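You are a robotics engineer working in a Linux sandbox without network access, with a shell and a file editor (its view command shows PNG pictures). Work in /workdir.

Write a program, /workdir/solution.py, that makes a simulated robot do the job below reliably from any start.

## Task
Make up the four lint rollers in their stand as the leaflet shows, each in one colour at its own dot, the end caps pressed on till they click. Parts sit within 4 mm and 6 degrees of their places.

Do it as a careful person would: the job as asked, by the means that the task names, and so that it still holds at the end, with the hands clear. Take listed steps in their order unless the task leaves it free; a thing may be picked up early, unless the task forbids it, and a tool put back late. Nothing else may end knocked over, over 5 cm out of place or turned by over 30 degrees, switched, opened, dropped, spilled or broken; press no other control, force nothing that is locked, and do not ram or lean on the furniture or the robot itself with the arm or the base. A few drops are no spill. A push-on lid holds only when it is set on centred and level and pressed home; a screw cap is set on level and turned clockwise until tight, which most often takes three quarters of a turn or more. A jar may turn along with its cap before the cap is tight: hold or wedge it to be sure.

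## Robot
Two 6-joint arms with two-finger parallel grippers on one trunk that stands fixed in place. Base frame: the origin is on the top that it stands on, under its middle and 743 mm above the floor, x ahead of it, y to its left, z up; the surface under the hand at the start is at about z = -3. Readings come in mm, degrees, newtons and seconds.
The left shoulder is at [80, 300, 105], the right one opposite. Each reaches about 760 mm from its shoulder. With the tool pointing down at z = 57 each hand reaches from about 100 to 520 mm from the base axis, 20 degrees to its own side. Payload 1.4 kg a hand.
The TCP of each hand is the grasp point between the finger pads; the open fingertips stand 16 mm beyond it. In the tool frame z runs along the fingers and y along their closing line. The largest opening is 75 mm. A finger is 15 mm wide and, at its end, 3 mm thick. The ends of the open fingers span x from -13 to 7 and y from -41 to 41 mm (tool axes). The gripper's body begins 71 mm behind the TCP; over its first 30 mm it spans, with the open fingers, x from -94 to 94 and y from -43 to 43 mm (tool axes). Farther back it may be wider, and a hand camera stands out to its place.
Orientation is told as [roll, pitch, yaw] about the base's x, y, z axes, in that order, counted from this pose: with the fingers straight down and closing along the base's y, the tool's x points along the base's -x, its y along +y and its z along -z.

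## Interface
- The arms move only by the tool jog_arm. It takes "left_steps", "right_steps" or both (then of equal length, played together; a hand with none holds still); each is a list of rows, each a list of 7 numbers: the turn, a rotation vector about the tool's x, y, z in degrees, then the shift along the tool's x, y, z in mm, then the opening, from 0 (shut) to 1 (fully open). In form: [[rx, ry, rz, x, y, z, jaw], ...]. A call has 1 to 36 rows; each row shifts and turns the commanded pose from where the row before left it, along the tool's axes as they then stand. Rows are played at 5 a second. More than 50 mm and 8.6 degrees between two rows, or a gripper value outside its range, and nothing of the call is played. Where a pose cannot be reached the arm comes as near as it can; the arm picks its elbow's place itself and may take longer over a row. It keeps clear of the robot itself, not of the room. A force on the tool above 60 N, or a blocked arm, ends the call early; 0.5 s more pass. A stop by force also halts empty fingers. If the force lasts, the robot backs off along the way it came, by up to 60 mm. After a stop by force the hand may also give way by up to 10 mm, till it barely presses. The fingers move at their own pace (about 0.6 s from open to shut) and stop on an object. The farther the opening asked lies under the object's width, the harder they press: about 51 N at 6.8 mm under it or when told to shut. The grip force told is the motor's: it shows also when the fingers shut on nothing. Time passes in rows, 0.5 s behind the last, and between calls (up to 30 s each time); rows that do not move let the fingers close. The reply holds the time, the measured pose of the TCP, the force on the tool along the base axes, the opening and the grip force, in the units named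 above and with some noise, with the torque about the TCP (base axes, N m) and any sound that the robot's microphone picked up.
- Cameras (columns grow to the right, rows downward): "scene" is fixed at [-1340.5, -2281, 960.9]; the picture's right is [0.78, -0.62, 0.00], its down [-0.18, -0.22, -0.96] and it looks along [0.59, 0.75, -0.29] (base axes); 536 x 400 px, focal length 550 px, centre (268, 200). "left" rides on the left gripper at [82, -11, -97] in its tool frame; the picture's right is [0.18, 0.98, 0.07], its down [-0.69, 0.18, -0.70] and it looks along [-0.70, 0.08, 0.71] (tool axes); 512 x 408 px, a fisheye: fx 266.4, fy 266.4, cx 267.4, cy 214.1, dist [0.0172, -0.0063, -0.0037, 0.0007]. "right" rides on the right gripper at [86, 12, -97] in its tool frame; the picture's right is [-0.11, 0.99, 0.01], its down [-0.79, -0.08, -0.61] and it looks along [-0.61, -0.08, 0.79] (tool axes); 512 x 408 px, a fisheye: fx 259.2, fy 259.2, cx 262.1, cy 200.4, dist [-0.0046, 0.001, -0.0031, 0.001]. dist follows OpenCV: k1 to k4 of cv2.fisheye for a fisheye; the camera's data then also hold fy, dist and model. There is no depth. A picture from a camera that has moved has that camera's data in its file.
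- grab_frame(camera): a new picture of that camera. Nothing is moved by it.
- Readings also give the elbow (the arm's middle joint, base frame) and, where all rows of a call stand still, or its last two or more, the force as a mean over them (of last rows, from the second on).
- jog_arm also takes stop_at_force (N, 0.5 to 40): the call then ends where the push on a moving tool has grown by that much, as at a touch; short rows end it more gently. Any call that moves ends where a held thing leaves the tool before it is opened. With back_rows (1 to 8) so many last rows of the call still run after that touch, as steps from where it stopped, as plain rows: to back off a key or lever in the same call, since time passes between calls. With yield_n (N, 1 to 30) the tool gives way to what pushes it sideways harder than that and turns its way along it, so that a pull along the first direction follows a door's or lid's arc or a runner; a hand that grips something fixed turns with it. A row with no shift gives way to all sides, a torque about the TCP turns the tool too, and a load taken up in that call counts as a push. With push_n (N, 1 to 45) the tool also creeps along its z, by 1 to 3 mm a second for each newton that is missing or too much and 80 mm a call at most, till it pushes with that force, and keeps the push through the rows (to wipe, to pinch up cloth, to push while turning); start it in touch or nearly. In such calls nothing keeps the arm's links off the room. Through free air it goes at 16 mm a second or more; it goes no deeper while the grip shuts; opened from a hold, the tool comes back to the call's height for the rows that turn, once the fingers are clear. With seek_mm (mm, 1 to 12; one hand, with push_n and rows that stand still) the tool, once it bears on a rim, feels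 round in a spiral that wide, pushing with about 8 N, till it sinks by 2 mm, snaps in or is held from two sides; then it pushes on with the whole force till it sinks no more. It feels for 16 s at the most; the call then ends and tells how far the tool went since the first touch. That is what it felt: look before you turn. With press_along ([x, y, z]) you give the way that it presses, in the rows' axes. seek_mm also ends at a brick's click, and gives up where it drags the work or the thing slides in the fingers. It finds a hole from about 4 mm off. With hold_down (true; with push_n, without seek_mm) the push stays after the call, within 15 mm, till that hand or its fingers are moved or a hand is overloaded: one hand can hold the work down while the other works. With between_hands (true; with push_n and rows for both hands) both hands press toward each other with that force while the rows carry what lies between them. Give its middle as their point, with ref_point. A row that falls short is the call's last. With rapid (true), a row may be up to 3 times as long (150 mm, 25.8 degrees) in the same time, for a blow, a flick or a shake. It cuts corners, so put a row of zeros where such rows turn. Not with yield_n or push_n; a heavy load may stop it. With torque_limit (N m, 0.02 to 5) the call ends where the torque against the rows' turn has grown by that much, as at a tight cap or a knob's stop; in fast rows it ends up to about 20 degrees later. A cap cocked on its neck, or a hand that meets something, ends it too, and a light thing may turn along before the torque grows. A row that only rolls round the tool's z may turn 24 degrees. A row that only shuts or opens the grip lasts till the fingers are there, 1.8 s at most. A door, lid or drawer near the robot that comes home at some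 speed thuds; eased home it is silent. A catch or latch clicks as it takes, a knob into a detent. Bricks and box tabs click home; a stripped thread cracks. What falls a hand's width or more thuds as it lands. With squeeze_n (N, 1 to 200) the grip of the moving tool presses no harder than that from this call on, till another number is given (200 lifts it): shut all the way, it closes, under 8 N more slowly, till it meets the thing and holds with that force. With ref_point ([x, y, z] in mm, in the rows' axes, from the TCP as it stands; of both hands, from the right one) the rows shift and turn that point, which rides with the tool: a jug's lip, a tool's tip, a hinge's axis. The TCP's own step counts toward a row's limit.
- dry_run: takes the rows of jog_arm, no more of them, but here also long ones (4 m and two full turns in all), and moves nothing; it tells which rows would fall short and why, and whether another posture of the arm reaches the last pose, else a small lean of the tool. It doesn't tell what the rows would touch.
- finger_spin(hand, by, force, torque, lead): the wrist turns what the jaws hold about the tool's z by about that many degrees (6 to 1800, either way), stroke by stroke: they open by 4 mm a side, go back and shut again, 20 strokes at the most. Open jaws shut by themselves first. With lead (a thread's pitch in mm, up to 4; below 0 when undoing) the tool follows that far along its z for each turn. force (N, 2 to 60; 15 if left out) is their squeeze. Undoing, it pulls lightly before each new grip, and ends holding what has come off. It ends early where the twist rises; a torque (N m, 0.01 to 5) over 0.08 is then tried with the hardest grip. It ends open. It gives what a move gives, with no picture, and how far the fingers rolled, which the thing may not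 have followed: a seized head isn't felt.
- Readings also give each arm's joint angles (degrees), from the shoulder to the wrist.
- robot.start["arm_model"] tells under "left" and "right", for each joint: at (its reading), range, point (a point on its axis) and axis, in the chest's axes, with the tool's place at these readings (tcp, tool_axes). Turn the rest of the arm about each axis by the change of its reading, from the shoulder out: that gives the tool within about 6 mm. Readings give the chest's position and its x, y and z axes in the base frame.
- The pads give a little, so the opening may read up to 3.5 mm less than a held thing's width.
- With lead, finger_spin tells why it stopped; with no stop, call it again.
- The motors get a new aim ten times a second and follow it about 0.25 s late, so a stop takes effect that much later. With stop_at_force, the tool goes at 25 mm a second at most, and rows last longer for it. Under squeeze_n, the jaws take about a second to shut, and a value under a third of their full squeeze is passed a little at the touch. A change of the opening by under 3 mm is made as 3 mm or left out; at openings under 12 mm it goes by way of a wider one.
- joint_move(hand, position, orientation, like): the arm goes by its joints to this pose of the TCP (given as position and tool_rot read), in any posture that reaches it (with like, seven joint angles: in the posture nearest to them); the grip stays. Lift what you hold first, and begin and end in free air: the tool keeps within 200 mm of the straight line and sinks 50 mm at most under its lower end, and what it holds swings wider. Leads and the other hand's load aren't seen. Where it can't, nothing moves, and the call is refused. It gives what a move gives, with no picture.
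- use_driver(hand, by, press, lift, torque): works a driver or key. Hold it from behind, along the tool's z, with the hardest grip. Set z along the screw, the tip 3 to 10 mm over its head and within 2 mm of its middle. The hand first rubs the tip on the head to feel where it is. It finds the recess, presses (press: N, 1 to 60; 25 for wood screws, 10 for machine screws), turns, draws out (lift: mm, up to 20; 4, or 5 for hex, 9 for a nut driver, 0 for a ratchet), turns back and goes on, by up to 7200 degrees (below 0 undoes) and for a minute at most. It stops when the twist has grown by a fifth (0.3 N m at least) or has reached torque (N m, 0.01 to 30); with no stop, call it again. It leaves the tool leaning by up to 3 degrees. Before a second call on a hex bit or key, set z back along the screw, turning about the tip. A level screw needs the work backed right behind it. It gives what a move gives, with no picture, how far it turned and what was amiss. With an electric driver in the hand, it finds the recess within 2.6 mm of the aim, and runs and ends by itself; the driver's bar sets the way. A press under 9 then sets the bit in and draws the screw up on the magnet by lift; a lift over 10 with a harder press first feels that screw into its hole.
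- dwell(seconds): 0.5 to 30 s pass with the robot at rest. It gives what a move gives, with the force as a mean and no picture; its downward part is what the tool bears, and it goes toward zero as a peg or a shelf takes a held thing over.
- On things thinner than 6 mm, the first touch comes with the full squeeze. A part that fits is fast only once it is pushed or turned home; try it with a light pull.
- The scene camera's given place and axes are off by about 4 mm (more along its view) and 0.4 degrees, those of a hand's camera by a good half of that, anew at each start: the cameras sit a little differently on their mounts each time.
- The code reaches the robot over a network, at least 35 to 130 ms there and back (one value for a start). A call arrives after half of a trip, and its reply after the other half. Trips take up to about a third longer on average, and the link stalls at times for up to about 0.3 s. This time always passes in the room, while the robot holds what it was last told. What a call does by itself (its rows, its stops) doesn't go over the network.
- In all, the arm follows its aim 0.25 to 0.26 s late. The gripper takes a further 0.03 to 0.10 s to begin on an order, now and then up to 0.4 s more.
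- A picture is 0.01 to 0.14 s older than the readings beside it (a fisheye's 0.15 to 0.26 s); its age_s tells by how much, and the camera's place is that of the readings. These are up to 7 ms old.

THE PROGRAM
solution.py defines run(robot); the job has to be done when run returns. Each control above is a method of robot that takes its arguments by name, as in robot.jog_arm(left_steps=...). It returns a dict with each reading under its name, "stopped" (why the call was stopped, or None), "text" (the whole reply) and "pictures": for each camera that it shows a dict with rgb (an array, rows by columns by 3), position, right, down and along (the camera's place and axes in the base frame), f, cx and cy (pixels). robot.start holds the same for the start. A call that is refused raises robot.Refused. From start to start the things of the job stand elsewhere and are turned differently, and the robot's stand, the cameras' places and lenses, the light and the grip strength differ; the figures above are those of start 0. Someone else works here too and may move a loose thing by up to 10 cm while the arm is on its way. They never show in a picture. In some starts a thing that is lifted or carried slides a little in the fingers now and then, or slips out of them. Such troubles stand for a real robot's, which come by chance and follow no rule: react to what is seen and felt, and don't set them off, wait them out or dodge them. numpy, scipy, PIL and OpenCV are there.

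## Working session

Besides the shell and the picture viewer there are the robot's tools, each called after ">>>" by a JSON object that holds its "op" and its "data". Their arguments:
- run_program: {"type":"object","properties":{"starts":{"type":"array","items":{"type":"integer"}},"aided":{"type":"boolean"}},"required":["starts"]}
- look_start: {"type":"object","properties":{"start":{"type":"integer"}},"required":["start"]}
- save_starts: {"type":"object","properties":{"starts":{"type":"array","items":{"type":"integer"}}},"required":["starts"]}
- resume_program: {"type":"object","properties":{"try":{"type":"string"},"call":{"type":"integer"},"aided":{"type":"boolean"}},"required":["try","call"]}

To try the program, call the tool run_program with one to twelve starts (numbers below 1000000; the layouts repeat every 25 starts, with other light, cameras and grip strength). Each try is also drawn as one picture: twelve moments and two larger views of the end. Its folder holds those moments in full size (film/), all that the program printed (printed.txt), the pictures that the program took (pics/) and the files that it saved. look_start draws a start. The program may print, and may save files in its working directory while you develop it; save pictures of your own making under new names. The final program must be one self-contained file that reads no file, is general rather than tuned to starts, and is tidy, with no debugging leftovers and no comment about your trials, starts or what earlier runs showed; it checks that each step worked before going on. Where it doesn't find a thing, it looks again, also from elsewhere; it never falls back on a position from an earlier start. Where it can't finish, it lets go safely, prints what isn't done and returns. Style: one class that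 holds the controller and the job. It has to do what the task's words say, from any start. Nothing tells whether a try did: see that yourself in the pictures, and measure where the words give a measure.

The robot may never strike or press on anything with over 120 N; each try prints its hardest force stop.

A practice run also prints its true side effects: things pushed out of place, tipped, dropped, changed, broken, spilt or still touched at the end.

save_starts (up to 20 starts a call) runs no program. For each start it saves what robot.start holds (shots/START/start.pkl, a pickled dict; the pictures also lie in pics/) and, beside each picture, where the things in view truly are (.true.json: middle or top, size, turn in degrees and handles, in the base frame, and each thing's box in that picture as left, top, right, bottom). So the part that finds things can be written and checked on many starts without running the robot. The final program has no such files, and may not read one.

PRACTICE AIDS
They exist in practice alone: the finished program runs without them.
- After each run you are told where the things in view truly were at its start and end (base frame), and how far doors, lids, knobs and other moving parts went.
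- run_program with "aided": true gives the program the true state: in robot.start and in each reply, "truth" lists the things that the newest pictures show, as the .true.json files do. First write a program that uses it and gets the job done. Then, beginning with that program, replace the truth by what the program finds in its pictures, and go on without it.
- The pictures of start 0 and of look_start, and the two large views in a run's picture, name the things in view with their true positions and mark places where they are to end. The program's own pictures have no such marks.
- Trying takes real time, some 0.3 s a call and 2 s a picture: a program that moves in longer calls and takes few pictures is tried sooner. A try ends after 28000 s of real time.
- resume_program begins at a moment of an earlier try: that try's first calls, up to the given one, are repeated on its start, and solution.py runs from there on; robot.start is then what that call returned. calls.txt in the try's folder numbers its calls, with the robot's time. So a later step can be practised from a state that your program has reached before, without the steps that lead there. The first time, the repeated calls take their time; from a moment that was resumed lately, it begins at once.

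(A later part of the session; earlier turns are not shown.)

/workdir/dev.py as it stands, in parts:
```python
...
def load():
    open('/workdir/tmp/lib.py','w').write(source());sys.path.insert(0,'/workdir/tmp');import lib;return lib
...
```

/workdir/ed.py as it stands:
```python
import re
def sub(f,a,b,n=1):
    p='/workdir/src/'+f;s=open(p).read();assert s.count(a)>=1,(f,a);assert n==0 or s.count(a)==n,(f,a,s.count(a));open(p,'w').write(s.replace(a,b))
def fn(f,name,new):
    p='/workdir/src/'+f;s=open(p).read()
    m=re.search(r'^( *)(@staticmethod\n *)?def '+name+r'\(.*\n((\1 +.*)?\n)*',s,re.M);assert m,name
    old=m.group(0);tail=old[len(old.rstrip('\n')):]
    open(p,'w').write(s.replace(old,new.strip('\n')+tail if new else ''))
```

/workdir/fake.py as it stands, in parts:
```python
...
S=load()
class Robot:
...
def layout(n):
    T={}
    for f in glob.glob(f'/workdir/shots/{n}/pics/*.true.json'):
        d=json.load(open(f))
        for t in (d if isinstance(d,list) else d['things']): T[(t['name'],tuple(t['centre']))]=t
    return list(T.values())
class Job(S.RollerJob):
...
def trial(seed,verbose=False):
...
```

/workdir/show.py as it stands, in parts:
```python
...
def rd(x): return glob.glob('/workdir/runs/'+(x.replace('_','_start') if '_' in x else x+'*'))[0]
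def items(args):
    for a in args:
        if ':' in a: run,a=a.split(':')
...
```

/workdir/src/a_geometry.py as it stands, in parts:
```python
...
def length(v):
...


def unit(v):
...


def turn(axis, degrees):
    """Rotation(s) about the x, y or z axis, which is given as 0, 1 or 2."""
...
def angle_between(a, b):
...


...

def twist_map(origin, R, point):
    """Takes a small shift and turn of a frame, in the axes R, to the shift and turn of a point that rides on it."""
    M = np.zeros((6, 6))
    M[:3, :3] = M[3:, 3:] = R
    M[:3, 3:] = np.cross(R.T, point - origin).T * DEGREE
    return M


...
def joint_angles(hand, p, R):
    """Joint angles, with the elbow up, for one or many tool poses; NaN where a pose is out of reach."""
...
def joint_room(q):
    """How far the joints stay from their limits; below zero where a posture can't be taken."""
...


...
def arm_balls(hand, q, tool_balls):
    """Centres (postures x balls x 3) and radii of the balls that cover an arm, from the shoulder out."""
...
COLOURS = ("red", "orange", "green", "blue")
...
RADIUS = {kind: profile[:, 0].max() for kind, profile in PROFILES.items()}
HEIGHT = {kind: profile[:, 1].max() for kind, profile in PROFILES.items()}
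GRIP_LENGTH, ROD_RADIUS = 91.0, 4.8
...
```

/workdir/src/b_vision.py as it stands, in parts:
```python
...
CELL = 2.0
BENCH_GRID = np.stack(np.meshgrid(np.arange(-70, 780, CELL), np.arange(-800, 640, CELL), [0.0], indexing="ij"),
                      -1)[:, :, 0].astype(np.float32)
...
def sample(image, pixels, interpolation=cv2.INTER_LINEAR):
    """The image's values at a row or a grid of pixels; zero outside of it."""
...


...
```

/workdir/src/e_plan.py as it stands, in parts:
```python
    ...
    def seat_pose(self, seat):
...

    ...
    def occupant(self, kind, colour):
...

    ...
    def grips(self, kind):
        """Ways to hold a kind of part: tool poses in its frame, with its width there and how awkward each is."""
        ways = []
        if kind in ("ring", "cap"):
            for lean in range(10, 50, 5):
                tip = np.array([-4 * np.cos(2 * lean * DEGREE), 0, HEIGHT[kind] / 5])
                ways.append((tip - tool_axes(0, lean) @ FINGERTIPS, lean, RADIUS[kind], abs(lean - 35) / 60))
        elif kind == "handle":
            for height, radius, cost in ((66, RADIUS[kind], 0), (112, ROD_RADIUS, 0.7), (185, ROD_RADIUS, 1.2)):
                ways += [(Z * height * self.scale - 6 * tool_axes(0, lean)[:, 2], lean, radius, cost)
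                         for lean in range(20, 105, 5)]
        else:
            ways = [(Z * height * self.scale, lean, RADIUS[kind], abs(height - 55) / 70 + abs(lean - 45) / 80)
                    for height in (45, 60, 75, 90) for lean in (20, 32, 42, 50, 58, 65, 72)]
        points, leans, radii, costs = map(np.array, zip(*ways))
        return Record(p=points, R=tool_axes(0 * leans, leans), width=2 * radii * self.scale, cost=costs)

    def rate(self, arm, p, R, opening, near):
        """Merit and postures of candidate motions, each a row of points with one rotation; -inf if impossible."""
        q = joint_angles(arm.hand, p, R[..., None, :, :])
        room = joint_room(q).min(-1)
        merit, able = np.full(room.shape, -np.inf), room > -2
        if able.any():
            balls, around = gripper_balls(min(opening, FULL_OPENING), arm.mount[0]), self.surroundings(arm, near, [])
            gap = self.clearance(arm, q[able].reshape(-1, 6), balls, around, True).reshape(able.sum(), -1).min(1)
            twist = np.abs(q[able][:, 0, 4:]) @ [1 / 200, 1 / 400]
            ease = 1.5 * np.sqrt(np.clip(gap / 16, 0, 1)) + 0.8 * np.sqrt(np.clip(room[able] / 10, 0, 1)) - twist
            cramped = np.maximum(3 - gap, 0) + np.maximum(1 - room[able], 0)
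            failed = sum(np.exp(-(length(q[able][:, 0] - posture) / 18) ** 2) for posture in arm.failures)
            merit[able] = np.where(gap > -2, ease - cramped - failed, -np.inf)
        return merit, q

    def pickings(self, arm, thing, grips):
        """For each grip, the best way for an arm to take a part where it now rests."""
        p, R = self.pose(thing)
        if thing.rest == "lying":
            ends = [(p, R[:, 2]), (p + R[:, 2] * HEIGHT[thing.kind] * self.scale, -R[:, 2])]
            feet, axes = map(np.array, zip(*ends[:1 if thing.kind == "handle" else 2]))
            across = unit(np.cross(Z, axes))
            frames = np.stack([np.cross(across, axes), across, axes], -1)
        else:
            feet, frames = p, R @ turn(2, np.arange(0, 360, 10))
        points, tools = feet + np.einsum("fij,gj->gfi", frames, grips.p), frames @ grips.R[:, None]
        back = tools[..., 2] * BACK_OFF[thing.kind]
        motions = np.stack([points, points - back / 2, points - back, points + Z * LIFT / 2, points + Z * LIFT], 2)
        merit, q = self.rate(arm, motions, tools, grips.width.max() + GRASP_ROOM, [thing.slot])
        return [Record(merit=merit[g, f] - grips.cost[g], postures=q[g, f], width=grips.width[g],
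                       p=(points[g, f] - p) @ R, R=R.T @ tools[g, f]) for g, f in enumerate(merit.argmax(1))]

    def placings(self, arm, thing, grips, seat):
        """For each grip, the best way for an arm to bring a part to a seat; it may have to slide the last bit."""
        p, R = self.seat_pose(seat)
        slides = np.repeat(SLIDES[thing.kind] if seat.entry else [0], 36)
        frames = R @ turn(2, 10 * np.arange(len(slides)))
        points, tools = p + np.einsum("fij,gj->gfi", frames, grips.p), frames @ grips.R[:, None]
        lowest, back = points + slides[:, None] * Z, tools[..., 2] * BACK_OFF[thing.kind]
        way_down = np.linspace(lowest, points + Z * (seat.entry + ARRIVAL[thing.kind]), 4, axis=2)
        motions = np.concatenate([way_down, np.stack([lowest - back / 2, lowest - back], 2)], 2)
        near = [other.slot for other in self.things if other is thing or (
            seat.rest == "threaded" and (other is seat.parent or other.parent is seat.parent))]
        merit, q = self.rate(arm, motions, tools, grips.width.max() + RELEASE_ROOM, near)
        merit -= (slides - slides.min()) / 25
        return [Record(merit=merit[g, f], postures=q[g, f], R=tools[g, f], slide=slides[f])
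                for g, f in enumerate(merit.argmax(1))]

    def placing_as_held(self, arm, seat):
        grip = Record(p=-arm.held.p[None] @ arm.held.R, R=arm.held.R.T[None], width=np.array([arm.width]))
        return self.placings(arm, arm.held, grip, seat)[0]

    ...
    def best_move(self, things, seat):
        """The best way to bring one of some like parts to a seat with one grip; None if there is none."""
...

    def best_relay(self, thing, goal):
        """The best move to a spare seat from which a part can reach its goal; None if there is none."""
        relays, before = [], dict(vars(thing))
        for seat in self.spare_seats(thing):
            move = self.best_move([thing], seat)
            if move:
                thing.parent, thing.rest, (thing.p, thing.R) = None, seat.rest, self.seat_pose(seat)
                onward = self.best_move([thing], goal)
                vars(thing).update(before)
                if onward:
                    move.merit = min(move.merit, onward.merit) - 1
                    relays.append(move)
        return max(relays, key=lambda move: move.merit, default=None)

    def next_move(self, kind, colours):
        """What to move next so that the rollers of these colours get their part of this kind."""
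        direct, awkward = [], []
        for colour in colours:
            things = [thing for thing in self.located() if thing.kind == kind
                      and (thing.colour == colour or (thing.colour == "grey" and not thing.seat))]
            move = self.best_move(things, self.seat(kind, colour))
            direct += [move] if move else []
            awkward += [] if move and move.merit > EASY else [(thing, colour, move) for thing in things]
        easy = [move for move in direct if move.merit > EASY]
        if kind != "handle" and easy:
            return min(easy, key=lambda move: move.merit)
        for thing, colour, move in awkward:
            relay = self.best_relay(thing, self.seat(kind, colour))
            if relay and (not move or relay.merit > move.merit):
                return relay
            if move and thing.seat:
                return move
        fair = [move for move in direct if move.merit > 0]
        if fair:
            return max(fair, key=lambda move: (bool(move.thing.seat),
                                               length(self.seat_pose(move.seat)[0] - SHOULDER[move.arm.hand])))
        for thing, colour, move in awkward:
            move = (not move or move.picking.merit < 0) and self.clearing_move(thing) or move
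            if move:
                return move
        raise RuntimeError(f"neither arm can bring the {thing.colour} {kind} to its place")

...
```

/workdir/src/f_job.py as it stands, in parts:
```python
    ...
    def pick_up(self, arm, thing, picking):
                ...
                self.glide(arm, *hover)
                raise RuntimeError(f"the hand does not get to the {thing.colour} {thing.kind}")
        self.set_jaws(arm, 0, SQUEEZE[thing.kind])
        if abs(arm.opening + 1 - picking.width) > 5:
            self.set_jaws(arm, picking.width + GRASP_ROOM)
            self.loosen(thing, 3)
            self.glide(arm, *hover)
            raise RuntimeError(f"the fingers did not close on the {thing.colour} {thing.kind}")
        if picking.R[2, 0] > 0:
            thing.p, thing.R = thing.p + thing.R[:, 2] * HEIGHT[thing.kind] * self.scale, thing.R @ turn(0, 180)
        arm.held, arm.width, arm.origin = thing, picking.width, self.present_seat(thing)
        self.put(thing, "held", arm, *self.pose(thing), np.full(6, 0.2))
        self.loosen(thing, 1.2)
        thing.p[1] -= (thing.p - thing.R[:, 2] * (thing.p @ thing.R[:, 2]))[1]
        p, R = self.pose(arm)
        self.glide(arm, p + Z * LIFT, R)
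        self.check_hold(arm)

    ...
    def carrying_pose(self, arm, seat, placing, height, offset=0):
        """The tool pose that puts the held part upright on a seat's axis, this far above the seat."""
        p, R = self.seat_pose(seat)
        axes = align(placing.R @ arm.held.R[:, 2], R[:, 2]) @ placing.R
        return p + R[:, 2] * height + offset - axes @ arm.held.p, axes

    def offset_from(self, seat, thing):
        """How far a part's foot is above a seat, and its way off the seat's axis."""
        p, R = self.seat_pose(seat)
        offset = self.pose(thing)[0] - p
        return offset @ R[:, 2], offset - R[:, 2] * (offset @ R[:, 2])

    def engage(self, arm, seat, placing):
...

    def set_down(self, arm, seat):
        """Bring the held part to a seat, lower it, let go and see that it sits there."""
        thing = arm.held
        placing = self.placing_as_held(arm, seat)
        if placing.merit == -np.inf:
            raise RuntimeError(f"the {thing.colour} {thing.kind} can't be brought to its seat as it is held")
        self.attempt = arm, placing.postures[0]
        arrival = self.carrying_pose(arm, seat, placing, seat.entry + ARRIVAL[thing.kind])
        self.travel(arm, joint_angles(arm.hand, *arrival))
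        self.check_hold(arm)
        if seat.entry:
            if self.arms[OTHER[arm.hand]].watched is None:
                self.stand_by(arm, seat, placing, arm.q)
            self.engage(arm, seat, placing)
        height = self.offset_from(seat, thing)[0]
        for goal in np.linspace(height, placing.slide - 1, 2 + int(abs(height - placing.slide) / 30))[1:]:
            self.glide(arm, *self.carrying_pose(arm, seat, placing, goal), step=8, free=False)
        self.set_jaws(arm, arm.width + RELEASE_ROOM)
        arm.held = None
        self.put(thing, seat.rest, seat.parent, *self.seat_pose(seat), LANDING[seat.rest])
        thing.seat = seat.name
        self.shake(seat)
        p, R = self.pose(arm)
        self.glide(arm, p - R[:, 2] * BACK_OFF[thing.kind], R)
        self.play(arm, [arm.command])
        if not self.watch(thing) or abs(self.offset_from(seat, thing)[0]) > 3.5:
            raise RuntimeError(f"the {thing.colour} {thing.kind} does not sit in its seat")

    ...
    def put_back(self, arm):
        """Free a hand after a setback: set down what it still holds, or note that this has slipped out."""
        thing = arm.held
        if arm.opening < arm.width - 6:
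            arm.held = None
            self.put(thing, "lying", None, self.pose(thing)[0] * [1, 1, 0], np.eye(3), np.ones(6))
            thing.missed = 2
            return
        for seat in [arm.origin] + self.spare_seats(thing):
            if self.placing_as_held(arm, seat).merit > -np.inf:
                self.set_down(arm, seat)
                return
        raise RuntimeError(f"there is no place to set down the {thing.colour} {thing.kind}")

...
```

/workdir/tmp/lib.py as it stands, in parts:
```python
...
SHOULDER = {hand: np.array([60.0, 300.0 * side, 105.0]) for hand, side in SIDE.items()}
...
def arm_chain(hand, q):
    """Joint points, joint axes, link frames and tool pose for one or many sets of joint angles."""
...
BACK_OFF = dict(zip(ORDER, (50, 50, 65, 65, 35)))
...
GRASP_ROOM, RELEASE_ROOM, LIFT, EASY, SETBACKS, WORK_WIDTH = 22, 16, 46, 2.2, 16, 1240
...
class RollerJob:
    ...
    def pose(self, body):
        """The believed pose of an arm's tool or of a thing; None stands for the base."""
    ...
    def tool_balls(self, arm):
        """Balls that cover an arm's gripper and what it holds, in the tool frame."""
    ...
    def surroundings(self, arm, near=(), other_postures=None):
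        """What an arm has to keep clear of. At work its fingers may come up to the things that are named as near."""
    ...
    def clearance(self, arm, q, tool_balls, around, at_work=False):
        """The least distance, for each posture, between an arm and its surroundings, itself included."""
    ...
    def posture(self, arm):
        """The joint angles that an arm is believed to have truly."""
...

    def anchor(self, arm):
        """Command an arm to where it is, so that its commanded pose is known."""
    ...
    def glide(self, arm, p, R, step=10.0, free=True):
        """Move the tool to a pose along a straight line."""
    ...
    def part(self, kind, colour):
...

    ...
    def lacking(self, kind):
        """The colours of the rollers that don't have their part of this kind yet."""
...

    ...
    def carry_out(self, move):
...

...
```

```bash
cd /workdir && cat > e1.py <<'EOF'
from ed import *
sub('a_geometry.py','''def twist_map(''','''def level_frame(axis):
    """The rotation whose z is this axis and whose y is level."""
    return turn(2, np.degrees(np.arctan2(axis[1], axis[0]))) @ turn(1, angle_between(Z, axis))


def twist_map(''')
fn('e_plan.py','present_seat','''
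    def way_up(self, seat):
        """The direction from which a part comes to a seat."""
        return self.seat_pose(seat)[1][:, 2] if seat.entry else Z

    @staticmethod
    def bench_seat(rest, place, axes):
        return Record(name=None, parent=None, rest=rest, place=place, axes=axes, entry=0)

    def present_seat(self, thing):
        return self.seat(*thing.seat) if thing.seat else self.bench_seat(thing.rest, thing.p - Z * self.bench, thing.R)
''')
fn('e_plan.py','spare_seats','''
    def bare_spots(self, offsets, radius):
        """Spots of the bench, the best first, that have this much room round each of some offsets from them."""
        points = BENCH_GRID[::10, ::10].reshape(-1, 1, 3) + offsets
        bare = sample(cv2.blur(self.bare, (35, 35)), (points - BENCH_GRID[0, 0])[..., 1::-1] / CELL).min(1) > 0.6
        points = points[bare & (np.abs(points[:, 0] - offsets[0] - X * 300) < [220, 300, 1]).all(1)]
        spots = points[:, 0] - offsets[0]
        room = np.min([distance(points + Z * (self.bench + 5), *shape)
                       for distance, shape, _ in self.surroundings(self.arms["left"]).shapes], (0, 2))
        chosen = []
        for i in np.argsort(length(spots - X * 300) / 8 - np.minimum(room, 100)):
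            if room[i] > radius and all(length(spots[i] - spot) > 55 for spot in chosen):
                chosen.append(spots[i])
        return chosen

    def free_sockets(self):
        return [self.seat("handle", colour) for colour in COLOURS if not self.occupant("handle", colour)]

    def spare_seats(self, thing):
        """Where a part can wait for another grip: standing on the bench, or a handle in a free socket or lying."""
        room = RADIUS[thing.kind] + 18
        if thing.kind != "handle":
            return [self.bench_seat("standing", spot, np.eye(3)) for spot in self.bare_spots([0 * Z], room)[:12]]
        seats = self.free_sockets()
        for R in [] if thing.seat else turn(2, np.arange(0, 360, 30)) @ turn(1, HANDLE_SLANT):
            line = np.outer(np.linspace(0, HEIGHT["handle"], 8) - GRIP_BULGE, R[:, 2]) * self.scale
            seats += [self.bench_seat("lying", spot + line[0] + Z * (RADIUS["handle"] * self.scale + 1), R)
                      for spot in self.bare_spots(line * [1, 1, 0], room)[:1]]
        return seats
''')
sub('e_plan.py','''((66, RADIUS[kind], 0), (112''','''((GRIP_BULGE, RADIUS[kind], 0), (112''')
sub('e_plan.py','''(112, ROD_RADIUS, 0.7), (185, ROD_RADIUS, 1.2)):''','''(112, ROD_RADIUS, 0.7),
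                                         (185, ROD_RADIUS, 1.2)):''')
sub('e_plan.py','''for lean in range(20, 105, 5)]''','''for lean in (-135, -120, -105, -90, *range(20, 105, 5))]''')
sub('e_plan.py','''np.full(room.shape, -np.inf), room > -2
''','''np.full(room.shape, -np.inf), (room > -2) & (np.abs(R[..., 2, 1]) < 0.14)
''')
sub('e_plan.py','''twist = np.abs(q[able][:, 0, 4:]) @ [1 / 200, 1 / 400]''','''twist = np.abs(q[able][:, 0, 4:]) @ [1 / 200, 1 / 400] + 30 * R[able][:, 2, 1] ** 2''')
fn('e_plan.py','pickings','''
    def pickings(self, arm, thing, grips):
        """For each grip, the best way for an arm to take a part where it now rests; some may be taken by either end."""
        p, R = self.pose(thing)
        ends = [1] if thing.kind in ("handle", "cap") else [end for end in (1, -1) if end * R[2, 2] > -0.7]
        frames = np.vstack([level_frame(end * R[:, 2]) @ turn(2, np.arange(0, 360, 10)) for end in ends])
        upended = np.repeat(ends, 36) < 0
        feet = p + np.outer(upended, R[:, 2]) * HEIGHT[thing.kind] * self.scale
        points, tools = feet + np.einsum("fij,gj->gfi", frames, grips.p), frames @ grips.R[:, None]
        back = tools[..., 2] * BACK_OFF[thing.kind]
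        motions = np.stack([points, points - back / 2, points - back, points + Z * LIFT / 2, points + Z * LIFT], 2)
        merit, q = self.rate(arm, motions, tools, grips.width.max() + GRASP_ROOM, [thing.slot])
        return [Record(merit=merit[g, f] - grips.cost[g], postures=q[g, f], width=grips.width[g], upended=upended[f],
                       p=(points[g, f] - p) @ R, R=R.T @ tools[g, f]) for g, f in enumerate(merit.argmax(1))]
''')
sub('e_plan.py','''def placings(self, arm, thing, grips, seat):''','''def placings(self, arm, thing, grips, seat, step=6):''')
sub('e_plan.py','''else [0], 36)
        frames = R @ turn(2, 10 * np.arange(len(slides)))''','''else [0], 360 // step)
        frames = R @ turn(2, step * np.arange(len(slides)))''')
sub('e_plan.py','''self.placings(arm, arm.held, grip, seat)[0]''','''self.placings(arm, arm.held, grip, seat, step=2)[0]''')
fn('e_plan.py','best_relay','''
    def best_relay(self, thing, goal):
        """The best move to a spare seat from which a part can go on toward its goal; None if there is none."""
        relays, before = [], dict(vars(thing))
        for seat in self.spare_seats(thing):
            lying = seat.rest == "lying"
            move = not (lying and any(relay.seat.entry and relay.merit > -1 for relay in relays)) and self.best_move(
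                [thing], seat)
            if move:
                thing.parent, thing.rest, (thing.p, thing.R) = None, seat.rest, self.seat_pose(seat)
                onward = [self.best_move([thing], stage) for stage in (self.free_sockets() if lying else [goal])]
                vars(thing).update(before)
                if any(onward):
                    move.merit = min(move.merit, max(step.merit for step in onward if step)) - 1 - 2.5 * lying
                    relays.append(move)
        return max(relays, key=lambda move: move.merit, default=None)
''')
sub('f_job.py','if picking.R[2, 0] > 0:','if picking.upended:')
sub('f_job.py','''        """The tool pose that puts the held part upright on a seat's axis, this far above the seat."""''','''        """The tool pose that holds the part as it is to rest in a seat, this far above the seat."""''')
sub('f_job.py','return p + R[:, 2] * height + offset','return p + self.way_up(seat) * height + offset')
fn('f_job.py','offset_from','''
    def offset_from(self, seat, thing):
        """How far a part's foot is above a seat, and its way aside from there."""
        offset, up = self.pose(thing)[0] - self.seat_pose(seat)[0], self.way_up(seat)
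        return offset @ up, offset - up * (offset @ up)
''')
sub('f_job.py','''        height = self.offset_from(seat, thing)[0]
        for goal in np.linspace(height, placing.slide - 1, 2 + int(abs(height - placing.slide) / 30))[1:]:
            self.glide(arm, *self.carrying_pose(arm, seat, placing, goal), step=8, free=False)
''','''        self.lower(arm, seat, placing)
''')
sub('f_job.py','''    def set_down(self''','''    def lower(self, arm, seat, placing):
        """Lower the held part toward its seat, as far as planned or as the arm reaches."""
        heights = np.arange(placing.slide - 1, self.offset_from(seat, arm.held)[0] - 2, 2)
        heights = [height for height in heights
                   if joint_room(joint_angles(arm.hand, *self.carrying_pose(arm, seat, placing, height))) > -4.5]
        for height in heights[::15][::-1]:
            self.glide(arm, *self.carrying_pose(arm, seat, placing, height), step=8, free=False)

    def back_off(self, arm, distance):
        """Draw the open fingers away from a part: backward, or more upward where the arm can't do that."""
        p, R = self.pose(arm)
        goals = p + distance * unit(np.linspace(-R[:, 2], Z, 6))
        room = joint_room(joint_angles(arm.hand, goals, R[None]))
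        self.glide(arm, goals[np.minimum(room, -3).argmax()], R)

    def set_down(self''')
sub('f_job.py','''        p, R = self.pose(arm)
        self.glide(arm, p - R[:, 2] * BACK_OFF[thing.kind], R)
''','''        self.back_off(arm, BACK_OFF[thing.kind])
''')
EOF
python e1.py; grep -n "GRIP_LENGTH" src/a_geometry.py; sed -n '/^PROFILES/,/^def outline/p' src/a_geometry.py | head -60; grep -n "^def sample" -A10 src/b_vision.py; grep -n "BENCH_GRID =" -B3 -A2 src/b_vision.py; cat fake.py
```

```text
258:GRIP_LENGTH, ROD_RADIUS = 91.0, 4.8
PROFILES = {kind: np.array(profile, float) for kind, profile in {
    "handle": [[0, 0], [9.9, 0], [11, 1.2], [11, 36], [13.1, 52], [13.5, 60], [13.5, 73], [12.9, 82], [11.75, 91.3],
               [4.85, 91.3], [4.85, 208.5], [2.7, 211.1], [0, 211.1]],
    "ring": [[6.5, 0], [23.9, 0], [24.8, 0.9], [24.8, 9], [24, 9.8], [6.5, 9.8], [5.6, 8.9], [5.6, 0.9]],
    "core": [[5.6, 0], [17.8, 0], [18.7, 1], [18.7, 99.9], [5.6, 99.9]],
    "refill": [[19.6, 0], [24.05, 0], [24.05, 101.5], [19.6, 101.5]],
    "cap": [[0, 0], [20.7, 0], [21.2, 0.5], [21.2, 13.9], [19.4, 16], [0, 16]],
    "socket": [[13.1, 9.7], [18.2, 9.7], [18.2, 41.2], [13.1, 41.2]],
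    "dot": [[0, 9.7], [9.1, 9.7], [9.1, 9.9], [0, 9.9]]}.items()}
RADIUS = {kind: profile[:, 0].max() for kind, profile in PROFILES.items()}
HEIGHT = {kind: profile[:, 1].max() for kind, profile in PROFILES.items()}
GRIP_LENGTH, ROD_RADIUS = 91.0, 4.8
STAND_HALF = np.array([159.0, 45.5, 4.85])
SOCKET_PITCH, SOCKET_ROW, DOT_ROW = 79.05, -9.0, 27.9


def socket_place(index):
    return np.array([(index - 1.5) * SOCKET_PITCH, SOCKET_ROW, 0.0])


def solids_of(thing):
    """The solids of revolution of a thing, each as its profile, its place in the thing's frame and its tint."""
    if thing.kind != "stand":
        return [(PROFILES[thing.kind], np.zeros(3), thing.colour)]
    dots = [(PROFILES["dot"], socket_place(i) + Y * (DOT_ROW - SOCKET_ROW), colour)
            for i, colour in enumerate(thing.order)]
    return dots + [(PROFILES["socket"], socket_place(i), "grey") for i in range(len(thing.order))]


def outline(profile, eye, spacing, with_creases):
43:def sample(image, pixels, interpolation=cv2.INTER_LINEAR):
44-    """The image's values at a row or a grid of pixels; zero outside of it."""
45-    grid = np.asarray(pixels, np.float32)
46-    values = cv2.remap(image, grid.reshape(-1, grid.shape[-2], 2), None, interpolation)
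47-    return values.reshape(grid.shape[:-1] + image.shape[2:])
48-
49-
50-def develop(picture, mount, opening, palettes):
51-    """Balance a picture on the grey of the fingers, name each pixel's tint and mark where the room is seen.
52-
53-    A palette holds a picture's colour cast and the bench's tone; those of earlier pictures steady this one's.
5-                     [0.5, 0, 0.5, 1, 0.4, 0, 0], [0.5, 0, 0.6, 0.5, 1, 0, 0], [0.4, 0.6, 0.4, 0, 0, 1, 0],
6-                     [0.5, 0.4, 0, 0, 0, 0, 1]])
7-CELL = 2.0
8:BENCH_GRID = np.stack(np.meshgrid(np.arange(-70, 780, CELL), np.arange(-800, 640, CELL), [0.0], indexing="ij"),
9-                      -1)[:, :, 0].astype(np.float32)
10-
"""Kinematics-only stand-in for the robot, with perfect perception, to test planning."""
from dev import *
import json,os,traceback
S=load()
class Robot:
    class Refused(Exception): pass
    def __init__(s,start):
        s.start=start;s.r=dict(start);s.calls=s.rows=s.pics=0;s.width={'left':0,'right':0}
        s.P={h:(np.array(start[h+'_position']),S.Rotation.from_euler('xyz',start[h+'_tool_rot'],degrees=True).as_matrix()@S.TOOL_DOWN) for h in S.SIDE}
    def reply(s):
        s.calls+=1
        for h,(p,R) in s.P.items():
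            s.r[h+'_position']=list(p);s.r[h+'_tool_rot']=list(S.Rotation.from_matrix(R@S.TOOL_DOWN).as_euler('xyz',degrees=True));s.r[h+'_mean force']=[0,0,0]
        return dict(s.r,stopped=None,text='click')
    def joint_move(s,hand,position,orientation):
        s.P[hand]=(np.array(position),S.Rotation.from_euler('xyz',orientation,degrees=True).as_matrix()@S.TOOL_DOWN);return s.reply()
    def jog_arm(s,**k):
        json.dumps(k)
        for h in S.SIDE:
            for r in k.get(h+'_steps',[]):
                assert np.isfinite(r).all() and 0<=r[6]<=1
                p,R=s.P[h];s.P[h]=(p+R@r[3:6],R@S.rotation(r[:3]));s.r[h+'_opening']=max(75*r[6],s.width[h]);s.rows+=1
        return s.reply()
    def grab_frame(s,camera): return {'text':'','pictures':{camera:s.start['pictures'][camera]}}
def layout(n):
    T={}
    for f in glob.glob(f'/workdir/shots/{n}/pics/*.true.json'):
        d=json.load(open(f))
        for t in (d if isinstance(d,list) else d['things']): T[(t['name'],tuple(t['centre']))]=t
    return list(T.values())
class Job(S.RollerJob):
    def picture(s,arm): s.robot.pics+=1;return S.Record(arm=arm,palette=0)
    def fit_outline(s,*a): return None
    def study(s,v): v.seen={t.slot:True for t in s.things};return v
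    def pick_up(s,arm,thing,picking): s.robot.width[arm.hand]=picking.width;super().pick_up(arm,thing,picking)
    def map_bench(s,views):
        rng=np.random.default_rng(s.seed);T=layout(s.n);jit=s.seed>=25
        s.scale=rng.uniform(0.95,1.05);s.bare=np.ones(S.BENCH_GRID.shape[:2],np.float32)
        for t in T:
            n=t['name'].split();kind=n[-1];c=np.array(t['centre']);yaw=[v for k,v in t.items() if 'turn' in k or 'yaw' in k][0]
            x=[x for x in s.things if x.kind==kind and not x.rest and (n[0] not in S.COLOURS or x.colour==n[0])]
            if not x: continue
            x=x[0];foot=c*[1,1,0]+S.Z*s.bench
            if kind=='stand': x.order=[S.COLOURS[i] for i in rng.permutation(4)];s.put(x,'standing',None,foot,S.turn(2,yaw+180*rng.integers(2)),[1]*6)
            elif kind=='handle':
                ax=S.turn(2,yaw+90)@S.X;s.put(x,'lying',None,foot+S.Z*25*s.scale-ax*105*s.scale,S.align(S.Z,ax),[1]*6)
                s.trays.append((foot+S.Z*(25*s.scale-24),S.align(S.X,ax),np.array([130,45,18])))
            else: s.put(x,'standing',None,foot,np.eye(3),[1]*6)
        edge=max([455]+[max(h[0][0],h[1][0])+h[2]+22 for x in s.located() if -390<x.p[1]<40 for h in s.hulls(x)])
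        s.boxes=[(np.array([edge,-170,s.bench])+S.turn(1,31)@[60,0,175],S.turn(1,31),np.array([60,220,175])),(np.array([830,0,0]),np.eye(3),np.array([100,900,600]))]
        for x in s.things:
            while not x.rest:
                p=np.array([rng.uniform(80,560),rng.uniform(-270,380),s.bench])
                if min(d(p[None]+5*S.Z,*sh)[0] for h in S.SIDE for d,sh,_ in s.surroundings(s.arms[h]).shapes)>42: s.put(x,'standing',None,p,np.eye(3),[1]*6)
def trial(seed,verbose=False):
    n=seed%25;rb=Robot(pickle.load(open(f'/workdir/shots/{n}/start.pkl','rb')));j=Job(rb);j.n,j.seed=n,seed;t=time.time();out=[]
    try:
        j.survey()
        for kind in S.ORDER:
            out.append('|')
            while j.lacking(kind) and len(out)<45:
                m=j.next_move(kind,j.lacking(kind));relay=m.seat.name is None or m.thing.colour not in (m.seat.name[1],'grey')
                out.append('%s%s%.1f'%('*'*relay,m.arm.hand[0],m.merit))
                if verbose: print(kind,out[-1],'lean %.0f h %.0f slide %d'%(S.angle_between(m.picking.R[:,2],-S.Z),m.picking.p[2],m.placing.slide),'%.1f'%m.picking.merit,m.picking.postures[0].round(),m.placing.postures[0].round())
                j.carry_out(m)
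                if kind=='cap' and m.thing.seat:
                    if verbose: a,w=j.best_pressing(m.thing);print('press',a.hand,w.postures[0].round(),S.angle_between(w.R[:,2],-S.Z).round(),S.deflection(S.arm_chain(a.hand,w.postures[0]),j.pose(m.thing)[0],-30*S.Z))
                    j.press_on(m.thing)
    except RuntimeError as e: out.append('FAIL '+str(e)+' @'+','.join(f.name for f in traceback.extract_tb(e.__traceback__)[1:]))
    print(seed,'%.0fs'%(time.time()-t),rb.calls,rb.rows,' '.join(out),flush=True);return j
if __name__=='__main__':
    for a in sys.argv[1:]: trial(int(a),len(sys.argv)==2)
```

```bash
cd /workdir && cat > e1.py <<'EOF'
from ed import *
sub('a_geometry.py','GRIP_LENGTH, ROD_RADIUS = 91.0, 4.8','GRIP_LENGTH, GRIP_BULGE, ROD_RADIUS, HANDLE_SLANT = 91.0, 66.0, 4.8, 93.6')
sub('e_plan.py','(-135, -120, -105, -90, *range(20, 105, 5))','(-105, -90, -75, -60, *range(20, 105, 5), 115, 130)')
EOF
python e1.py; cat > t30.py <<'EOF'
"""plan on from a final checkpoint with the fake robot"""
import fake
from fake import *
from show import rd
d=rd(sys.argv[1]);f=sorted(glob.glob(d+'/c*.pkl'))[-1] if len(sys.argv)<3 else d+'/c%04d.pkl'%int(sys.argv[2])
st=pickle.load(open(f,'rb'));j=Job.__new__(Job);vars(j).update(st);j.robot=Robot(j.reading)
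for a in j.arms.values(): j.anchor(a)
for k in range(int(os.environ.get('N',3))):
    kind=next(k for k in S.ORDER if j.lacking(k));t=time.time();m=j.next_move(kind,j.lacking(kind))
    print('%.0fs'%(time.time()-t),m.thing.colour,m.thing.kind,j.pose(m.thing)[0].round(),j.pose(m.thing)[1][:,2],m.arm.hand,m.seat.name or (m.seat.place,m.seat.axes[:,2]),'%.1f'%m.merit,m.picking.postures[0].round(),m.placing.postures[0].round());j.carry_out(m)
EOF
export OMP_NUM_THREADS=1; timeout 200 python t30.py 024_5; (timeout 500 python fake.py 0 1 2 7 8 > tmp/f1.txt & timeout 500 python fake.py 13 15 16 17 18 > tmp/f2.txt; wait; cat tmp/f1.txt tmp/f2.txt)
```

```text
1s red handle [ 290. -281.   18.] [-1.    0.02  0.  ] right (array([148.94, 200.  ,  17.36]), array([ 1.  ,  0.  , -0.06])) -2.7 [ 5. -1. 45. 62. -2.  6.] [  77.   55.  -36.   63.   10. -103.]
1s red handle [149. 200.  12.] [ 1.    0.   -0.06] left ('handle', 'red') 2.1 [-23.   7.  37.  58.   5. -23.] [-81.  36.  11. -28. -55. -16.]
0s blue ring [383. -52.  -5.] [-0. -0.  1.] left ('ring', 'blue') 3.1 [-47.  31.   3.  26.   4.   7.] [-58.  16.  -5.  49.   4.   7.]
0 53s 708 3379 | *r2.4 *r1.8 l3.1 l4.5 r3.6 r3.0 | l2.2 l2.6 r2.9 r0.7 | l2.7 r3.6 l4.1 r3.9 | l2.9 l3.7 l4.1 l4.4 | l4.2 l4.6 l4.6 *l2.6 r3.6
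1 41s 677 3164 | *r2.4 l3.9 r3.5 r3.6 r3.1 | r3.1 l3.2 r3.2 l3.5 | r3.9 l4.1 r4.0 r3.4 | l4.2 l4.2 r4.2 l4.4 | l3.7 l4.5 l4.6 *l-2.8 l4.6
2 58s 722 3474 | *r2.6 *r1.9 l4.3 l3.7 r3.6 r3.1 | r2.6 r2.7 r3.0 r3.1 | r4.2 r4.2 r4.2 l3.9 | l3.9 l4.2 r4.3 l4.4 | l4.3 l4.5 l4.6 *l2.7 r4.4
7 56s 688 3385 | *r1.9 *r1.0 l4.0 r4.0 r3.2 r2.2 | r2.8 r3.0 r3.3 r3.6 | r4.2 r4.1 r3.8 l4.3 | l3.9 r3.8 l4.3 r2.2 | l4.2 r4.3 l4.6 l4.6
8 40s 666 3175 | *r2.4 l3.9 r3.6 r3.7 r2.6 | r2.3 r3.0 r3.2 r3.4 | r4.2 r3.9 r3.8 l4.5 | l3.7 r3.4 l3.7 l4.0 | r4.0 l4.3 l4.6 l4.6
13 46s 695 3358 | *r2.2 *r2.0 l3.8 l4.1 r3.4 r3.5 | r2.9 r3.0 r3.1 l3.5 | r4.2 r3.9 l3.8 l4.5 | l3.9 r3.9 l4.3 l4.4 | l4.3 l4.5 l4.5 l4.6
15 50s 742 3569 | *r1.8 *r1.7 l3.9 l4.2 *r2.0 r4.1 r3.3 | r2.9 l3.0 l3.1 r3.3 | r3.6 l3.6 l3.7 l4.3 | l3.8 r3.8 l4.0 l4.3 | r4.0 r4.2 r4.3 l4.4
16 43s 192 905 | *r1.8 *r2.1 *r-0.2 *r2.3 l3.5 l3.4 FAIL the left arm finds no free way @carry_out,set_down,travel
17 36s 680 3186 | r3.6 r3.5 r3.4 r3.9 | l2.6 r2.7 r2.9 l3.0 | l4.1 l4.1 l4.0 *l2.7 l4.4 | l4.1 l4.1 r4.0 l4.0 | l4.0 r4.3 l4.3 l4.6
18 38s 708 3346 | *r2.4 *r1.9 l3.7 l4.2 r4.0 r2.6 | r2.3 r2.8 r2.9 l3.5 | l3.2 l3.8 r4.2 r3.7 | l3.3 l4.0 l4.2 l3.5 | l3.0 l4.5 l4.6 r4.6
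```

```bash
cd /workdir && cat > t31.py <<'EOF'
from fake import *
old=Job.route
def route(s,arm,goal):
    r=old(s,arm,goal)
    if r is None:
        e=np.array([s.posture(arm),goal]);print('NOROUTE',arm.hand,e.round(),s.clearance(arm,e,s.tool_balls(arm),s.surroundings(arm)),s.clearance(arm,np.linspace(*e,12),s.tool_balls(arm),s.surroundings(arm)).round(),S.arm_chain(arm.hand,e).p.round());pickle.dump(({k:v for k,v in vars(s).items() if k!='robot'},arm.hand,goal),open('tmp/nr.pkl','wb'))
    return r
Job.route=route;trial(int(sys.argv[1]),True)
EOF
OMP_NUM_THREADS=1 timeout 300 python t31.py 16 | cut -c1-220 | head -30
```

```text
handle *r1.8 lean 85 h 113 slide 0 0.9 [-12.  40. -16.  71.   1. -17.] [ 84. -10.  68. -53.  31.   3.]
handle *r2.1 lean 85 h 113 slide 0 1.4 [ -5.  35.  -8.  68.   1. -10.] [ 92. -24.  75. -42.  57.   8.]
handle *r-0.2 lean 95 h 112 slide 0 1.3 [-26.  40. -17.  63.  -3. -30.] [ 37.  41. -17.  66.   1.  97.]
handle *r2.3 lean 65 h 69 slide 0 1.9 [ 32.  43. -10.  56. -29.  93.] [ 26. -38.  68.  16. -54. -40.]
handle l3.5 lean 65 h 69 slide 0 2.0 [-88. -32.  67.   7. -51. -35.] [-88.  30.   5.  18. -58. -48.]
handle l3.4 lean 65 h 69 slide 0 2.2 [-73. -21.  66. -20. -12.  -5.] [-52.  17.  22.  22.  61.  57.]
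NOROUTE left [[-73. -27.  58.  -5. -11.  -5.]
 [-71.  -8.  44. -11.  -1.  -1.]] [14.13 -7.  ] [ 14.  15.  17.  18.  18.  17.  10.   3.  -4. -11. -12.  -7.] [[188. -13. 125.]
 [196. -92. 129.]]
NOROUTE left [[-73. -27.  58.  -5. -11.  -5.]
 [-71.  -8.  44. -11.  -1.  -1.]] [14.13 -7.  ] [ 14.  15.  17.  18.  18.  17.  10.   3.  -4. -11. -12.  -7.] [[188. -13. 125.]
 [196. -92. 129.]]
16 50s 192 905 | *r1.8 *r2.1 *r-0.2 *r2.3 l3.5 l3.4 FAIL the left arm finds no free way @carry_out,set_down,travel
```

```bash
cd /workdir && cat > t32.py <<'EOF'
from fake import *
st,h,goal=pickle.load(open('tmp/nr.pkl','rb'));j=Job.__new__(Job);vars(j).update(st);a=j.arms[h]
B=j.tool_balls(a);ar=j.surroundings(a);c,r=S.arm_balls(h,goal[None],B)
for d,sh,_ in ar.shapes:
    g=d(c[0],*sh)-r
    if g.min()<10: print(sh,g.min(),g.argmin()-len(r),c[0][g.argmin()],r[g.argmin()])
print([(t.colour,t.seat,j.pose(t)[0].round()) for t in j.things if t.kind=='handle'],a.held.p,a.opening,j.stand.order)
EOF
OMP_NUM_THREADS=1 timeout 300 python t32.py; grep -n "^def gripper_balls" -A12 src/a_geometry.py
```

```text
(array([ 60., 300.,   0.]), array([[1., 0., 0.],
       [0., 1., 0.],
       [0., 0., 1.]]), array([ 42, 105,  14])) -20.0 -95 [ 60. 300.  40.] 46.0
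(array([197.49, -96.85,   8.88]), array([197.49, -96.85, 100.49]), np.float64(13.590337732487143)) -7.00000000000006 -79 [ 190.55 -104.84   60.48] 4.0
(array([197.49, -96.85, 100.49]), array([197.49, -96.85, 221.39]), np.float64(4.832120082662095)) -6.999999999999588 -45 [197.65 -95.02 169.36] 4.0
[('red', ('handle', 'red'), array([ 204., -176.,    9.])), ('orange', None, array([ 315., -453.,   22.])), ('green', ('handle', 'blue'), array([197., -97.,   9.])), ('blue', None, array([191., -19.,  57.]))] [59.7  -0.04 34.15] 27.180675464974286 ['red', 'blue', 'orange', 'green']
204:def gripper_balls(opening, camera):
205-    """Balls that cover the gripper and its camera in the tool frame; those of the fingers come last."""
206-    body = camera + [6, 0, -12]
207-    stalk = [[*np.array([-15, 0, -124]) * (1 - k) + body * k, 9] for k in (0.25, 0.45, 0.65)]
208-    fingers = [(FINGER_BALLS + [0, opening / 2, 0, 0]) * [1, side, 1, 1] for side in (1, -1)]
209-    return np.vstack([HAND_BALLS, stalk, [[*body, 20]], *fingers])
210-
211-
212-def arm_balls(hand, q, tool_balls):
213-    """Centres (postures x balls x 3) and radii of the balls that cover an arm, from the shoulder out."""
214-    chain = arm_chain(hand, q)
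215-    frames = [(chain.points[:, i], chain.frames[i], balls) for i, balls in enumerate(LINK_BALLS)]
216-    frames.append((chain.p, chain.R, tool_balls))
```

```bash
cd /workdir && cat > e1.py <<'EOF'
from ed import *
sub('e_plan.py','''        direct, awkward = [], []
        for colour in colours:''','''        direct, awkward = [], []
        free = [colour for colour in colours if not self.occupant(kind, colour)]
        for colour in free or colours:''')
sub('e_plan.py','''            move = self.best_move(things, self.seat(kind, colour))
            direct''','''            move = self.best_move(things, self.seat(kind, colour)) if free else None
            direct''')
sub('e_plan.py','for R in [] if thing.seat else turn','for R in [] if thing.seat and seats else turn')
sub('e_plan.py','(self.free_sockets() if lying else [goal])','[goal] + lying * self.free_sockets()')
EOF
python e1.py; export OMP_NUM_THREADS=1; (timeout 560 python fake.py 16 9 10 11 12 14 19 41 > tmp/f1.txt & timeout 560 python fake.py 6 25 26 31 38 40 43 44 > tmp/f2.txt; wait; cat tmp/f1.txt tmp/f2.txt)
```

```text
16 76s 773 3709 | *r1.8 *r2.1 l4.2 *r-0.7 *r2.2 l3.5 r3.9 r1.8 | l2.3 r3.4 r3.4 *l2.1 l3.1 | l4.1 l4.0 r3.8 r3.7 | l4.1 l4.1 l3.3 l4.4 | l4.2 r4.4 l4.6 r4.6
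9 19s 305 1488 | *r2.1 r4.3 r3.2 r3.3 r2.4 | l3.0 l3.3 *r-0.3 r2.5 *r4.4 FAIL neither arm can bring the green ring to its place @next_move
10 55s 746 3475 | *r-0.5 *r2.4 l4.0 l4.6 r3.9 r3.5 | l2.5 r2.6 *l2.2 l3.2 *r0.5 r2.9 | l4.2 r4.2 r4.4 l4.5 | r3.8 l4.0 r4.2 l4.4 | r4.2 r4.3 l4.4 l4.5
11 47s 689 3358 | *r2.5 l4.2 r3.7 r3.2 r3.6 | r2.8 r3.3 r3.4 *l4.1 l3.1 | r3.9 r4.1 l4.3 r3.9 | r3.8 r3.9 l4.1 l4.3 | l4.3 r4.4 r4.5 l4.6
12 48s 734 3437 | *r2.4 *r1.4 l4.4 l4.3 r3.5 r2.9 | r3.1 r3.3 r3.5 l3.5 | l4.2 r4.2 r4.4 r4.2 | l3.9 r4.1 l4.2 l4.4 | l4.0 r4.3 l4.6 *l3.5 r4.5
14 54s 730 3551 | *r0.2 *r1.1 l4.1 l4.3 r2.6 r3.4 | r2.4 r3.0 *r2.1 r3.1 *r2.0 r3.0 | r4.1 r4.3 r4.2 l4.5 | r3.6 r3.8 l4.0 l4.4 | r4.3 r4.4 l4.5 l4.6
19 57s 775 3729 | *r2.1 *r2.3 l4.1 l4.2 r3.0 r3.1 | r2.2 l2.7 l3.5 *r2.3 r3.3 | r2.9 l3.7 l4.2 l4.3 | l2.9 l3.5 l4.1 l4.0 | l4.6 l4.6 *l3.0 l4.4 *l3.1 r4.1
41 63s 766 3709 | *r2.0 *r2.1 l4.2 r3.9 *r1.6 r3.9 r0.7 | l2.7 r2.9 r3.0 *l2.3 r3.3 | l4.3 l4.1 r3.9 l3.9 | l4.0 l4.1 l3.2 l4.4 | l4.3 l4.6 r4.6 *l2.2 l4.6
6 48s 380 1824 | *r2.2 *r1.6 l3.3 l3.9 *r2.1 l3.6 r3.0 | r2.8 r2.8 r-1.8 *l4.2 *l4.1 *l4.4 FAIL neither arm can bring the blue ring to its place @next_move
25 60s 711 3366 | *r2.3 *r2.4 l4.0 l3.9 r2.9 r3.3 | r2.5 l2.7 r3.2 r1.4 | l3.0 r3.7 l4.1 r3.9 | l3.1 l3.8 l4.2 l4.3 | l3.9 l4.5 r4.6 *l2.8 r3.8
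26 37s 658 3088 | r3.5 r3.6 r3.4 r3.3 | r3.0 l3.1 r3.2 l3.1 | l4.1 r4.1 r4.1 r3.9 | l4.2 l4.1 r4.3 l4.4 | l4.4 l4.5 r4.5 l4.6
31 183s 1008 5230 | *r2.2 *r1.7 l3.4 l4.2 *r2.1 l3.7 r2.9 | r2.7 r2.8 *l4.2 *l4.3 *r4.2 *l4.1 *r4.2 *l4.1 *r4.2 *l4.1 *r4.2 *l4.1 *r4.2 *l4.1 *r4.2 *l4.1 *r4.2 *l4.1 *r4.2 *l4.1 *r4.2 *l4.1 *r4.2 *l4.1 *r4.2 *l4.1 *r4.2 *l4.1 *r4.2 *l4.1 *r4.2 *l4.1 *r4.2 *l4.1 *r4.2 *l4.1 | | |
38 52s 647 3165 | *r2.2 l4.1 *r2.1 l4.1 r3.2 r3.7 | r3.0 l3.2 r3.3 l3.7 | r4.2 r3.9 r4.0 l4.5 | r3.9 l3.5 l4.3 l4.3 | r3.7 l4.6 l4.6 FAIL neither arm can bring the red cap to its place @next_move
40 45s 735 3508 | *r2.0 *r-1.0 l4.0 *r2.3 r4.0 l1.9 r3.2 | r2.2 r2.6 r3.2 l3.6 | r2.5 l3.7 l3.7 l4.4 | l2.9 l3.8 l4.0 r4.1 | r3.9 l4.4 r4.5 l4.6
43 42s 733 3582 | *r2.4 *r2.1 l4.0 l4.4 r3.6 r3.4 | r2.6 r2.7 r3.0 l3.3 | r3.2 r3.8 l4.2 r3.7 | l3.0 l3.8 l4.2 l4.4 | l4.2 l4.6 l4.6 *l2.6 r3.9
44 47s 765 3716 | *r2.0 *r1.6 l4.3 l4.1 *r2.0 l3.9 r3.1 | r2.6 l2.8 r2.9 *r1.5 r2.5 | r3.4 l3.8 l4.2 l4.3 | r3.3 l3.7 r3.6 l4.0 | l4.3 l4.5 l4.6 *l3.1 r4.1
```

```bash
cd /workdir && cat > t33.py <<'EOF'
"""why the fake job got stuck"""
from fake import *
j=trial(int(sys.argv[1]));pickle.dump({k:v for k,v in vars(j).items() if k!='robot'},open('tmp/stuck%s.pkl'%sys.argv[1],'wb'))
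kind=next(k for k in S.ORDER if j.lacking(k));g=j.grips(kind)
print('box',j.boxes[0][0],'stand',j.stand.p.round())
for c in j.lacking(kind):
    t=j.part(kind,c);print(c,t.p.round(),'seat',j.seat_pose(j.seat(kind,c))[0].round(),[(o.kind,o.p[:2].round()) for o in j.things if o.rest=='standing' and 0<S.length(o.p-t.p)<170])
    for a in j.arms.values():
        print(a.hand,np.array([p.merit for p in j.pickings(a,t,g)]),np.array([p.merit for p in j.placings(a,t,g,j.seat(kind,c))]))
EOF
export OMP_NUM_THREADS=1; (timeout 300 python t33.py 9 > tmp/f1.txt; timeout 300 python t33.py 6 >> tmp/f1.txt) & timeout 300 python t33.py 38 > tmp/f2.txt; wait; cat tmp/f1.txt tmp/f2.txt | cut -c1-200
```

```text
9 16s 305 1488 | *r2.1 r4.3 r3.2 r3.3 r2.4 | l3.0 l3.3 *r-0.3 r2.5 *r4.4 FAIL neither arm can bring the green ring to its place @next_move
box [ 675.42 -170.    116.1 ] stand [277. -86.  -3.]
green [ 54. 163.  -3.] seat [ 292. -125.  104.] []
left [-inf -inf -inf -inf -inf -inf -inf -inf] [-inf -inf -inf -inf -inf -inf  0.3 -0.2]
right [-inf -inf -inf -inf -inf -inf -inf -inf] [ -inf  -inf  -inf -0.39  0.42  0.64  0.75  1.46]
6 35s 380 1824 | *r2.2 *r1.6 l3.3 l3.9 *r2.1 l3.6 r3.0 | r2.8 r2.8 r-1.8 *l4.2 *l4.1 *l4.4 FAIL neither arm can bring the blue ring to its place @next_move
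box [ 596.56 -170.    116.1 ] stand [ 185. -184.   -3.]
blue [259. 207.  -3.] seat [ 157. -300.  100.] []
left [1.87 1.95 1.98 1.96 2.02 2.07 1.96 1.79] [-inf -inf -inf -inf -inf -inf -inf -inf]
right [-inf -inf -inf 1.9  2.12 2.18 2.09 1.81] [-inf -inf -inf -inf -inf -inf -inf -inf]
38 46s 647 3165 | *r2.2 l4.1 *r2.1 l4.1 r3.2 r3.7 | r3.0 l3.2 r3.3 l3.7 | r4.2 r3.9 r4.0 l4.5 | r3.9 l3.5 l4.3 l4.3 | r3.7 l4.6 l4.6 FAIL neither arm can bring the red cap to its place @next_move
box [ 596.56 -170.    116.1 ] stand [180. -80.  -3.]
red [ 145. -222.   -3.] seat [ 228. -189.  214.] [('stand', array([180., -80.]))]
left [-inf -inf -inf -inf -inf -inf -inf -inf] [-inf -inf -inf -inf -inf -inf -inf 2.17]
right [-inf -inf -inf -inf -inf -inf -inf -inf] [-inf -inf -inf -inf 1.53 2.07 2.27 2.3 ]
```

```bash
cd /workdir && ls shots | tr '\n' ' '; cat > t34.py <<'EOF'
from fake import *
for n in sorted(int(x) for x in os.listdir('shots')):
    T=layout(n);o=[]
    for t in T:
        c=np.array(t['centre']);k=t['name'].split()[-1]
        if k in ('ring','cap','core','refill'):
            d=min(S.length((c-s)[:2]) for s in S.SHOULDER.values())
            if d<215 or d>540 or S.length(c[:2])<125 or c[0]<60: o.append('%s(%d,%d)'%(k,*c[:2]))
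    print(n,len(T),*o)
EOF
OMP_NUM_THREADS=1 python t34.py; cat w_guard.py | head -50; grep -v look runs/023_start5/printed.txt | head -40 | cut -c1-250
```

```text
0 1 10 11 12 13 14 15 16 17 18 19 2 4 5 6 7 8 9 0 16 core(160,175) core(45,-92)
1 16 core(150,241) core(109,-55)
2 16 refill(204,229)
4 16 refill(84,81) refill(121,185) core(676,122)
5 16
6 16 refill(87,143) core(111,5)
7 16 core(156,161) core(274,285) refill(593,188) core(141,230)
8 16 refill(625,95)
9 16 ring(172,-284) refill(656,204) ring(54,163)
10 16 ring(156,-198) core(217,196) ring(123,5)
11 16 ring(88,-65) core(190,214)
12 16 core(153,169) core(266,259)
13 16
14 16 core(250,225) core(163,162)
15 16 refill(221,234)
16 16 core(134,206) ring(92,-139)
17 16 core(152,384) core(672,343) refill(267,301) core(653,257)
18 16 core(146,245)
19 16 core(118,3) ring(194,151) refill(23,107) core(583,141)

import pickle,time
def run(robot):
    j=RollerJob(robot);rng=np.random.default_rng(1);out=[];t0=time.time()
    for hand,count in (('right',700),('left',250)):
        arm=j.arms[hand];N=200000
        p=rng.uniform([-30,-480,5],[300,120,260],(N,3));p[:N//2,2]=rng.uniform(5,70,N//2);p[:,1]*=-SIDE[hand]
        q=joint_angles(hand,p,tool_axes(rng.uniform(-180,180,N),rng.uniform(5,100,N)));q=q[joint_room(q)>-3];q=q[rng.permutation(len(q))[:8000]]
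        c,r=arm_balls(hand,q,gripper_balls(75,arm.mount[0]))
        own=(ball_gaps(c[:,14:],c[:,:6],r[:6])-r[14:]).min(1)
        bar=(box_distance(c[:,11:],np.array([20,0,0]),np.eye(3),np.array([60,300,40]))-r[11:]).min(1)
        mast=np.min([(cylinder_distance(c,*m)-r).min(1) for m in MAST],0)
        low=(c[...,2]-r)[:,2:].min(1)>-8
        sel=np.r_[np.flatnonzero(low&(own<8))[:count//3],np.flatnonzero(low&(bar<15))[:count//2],np.flatnonzero(low&(mast<25))[:count//6]]
        print(hand,len(sel))
        for i in sel:
            if time.time()-t0>900: break
            path=arm.q+(q[i]-arm.q)*(1-np.linspace(1,0,31)[1:,None]**1.8);ch=arm_chain(hand,path);P,R=j.read_pose(hand);rows=[]
            for a,B in zip(ch.p,ch.R):
                sw,sh=rotation_vector(R.T@B).round(2),((a-P)@R).round(1);rows.append(np.r_[sw,sh,1].tolist());P,R=P+R@sh,R@rotation(sw)
            try: text=robot.dry_run(**{hand+'_steps':rows})['text']
            except robot.Refused as e: text='REFUSED '+str(e)
            out.append((hand,path,text))
    pickle.dump((out,{h:a.mount for h,a in j.arms.items()}),open('guard.pkl','wb'));print(len(out),time.time()-t0)
right 699
left 249
948 136.15012335777283
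```

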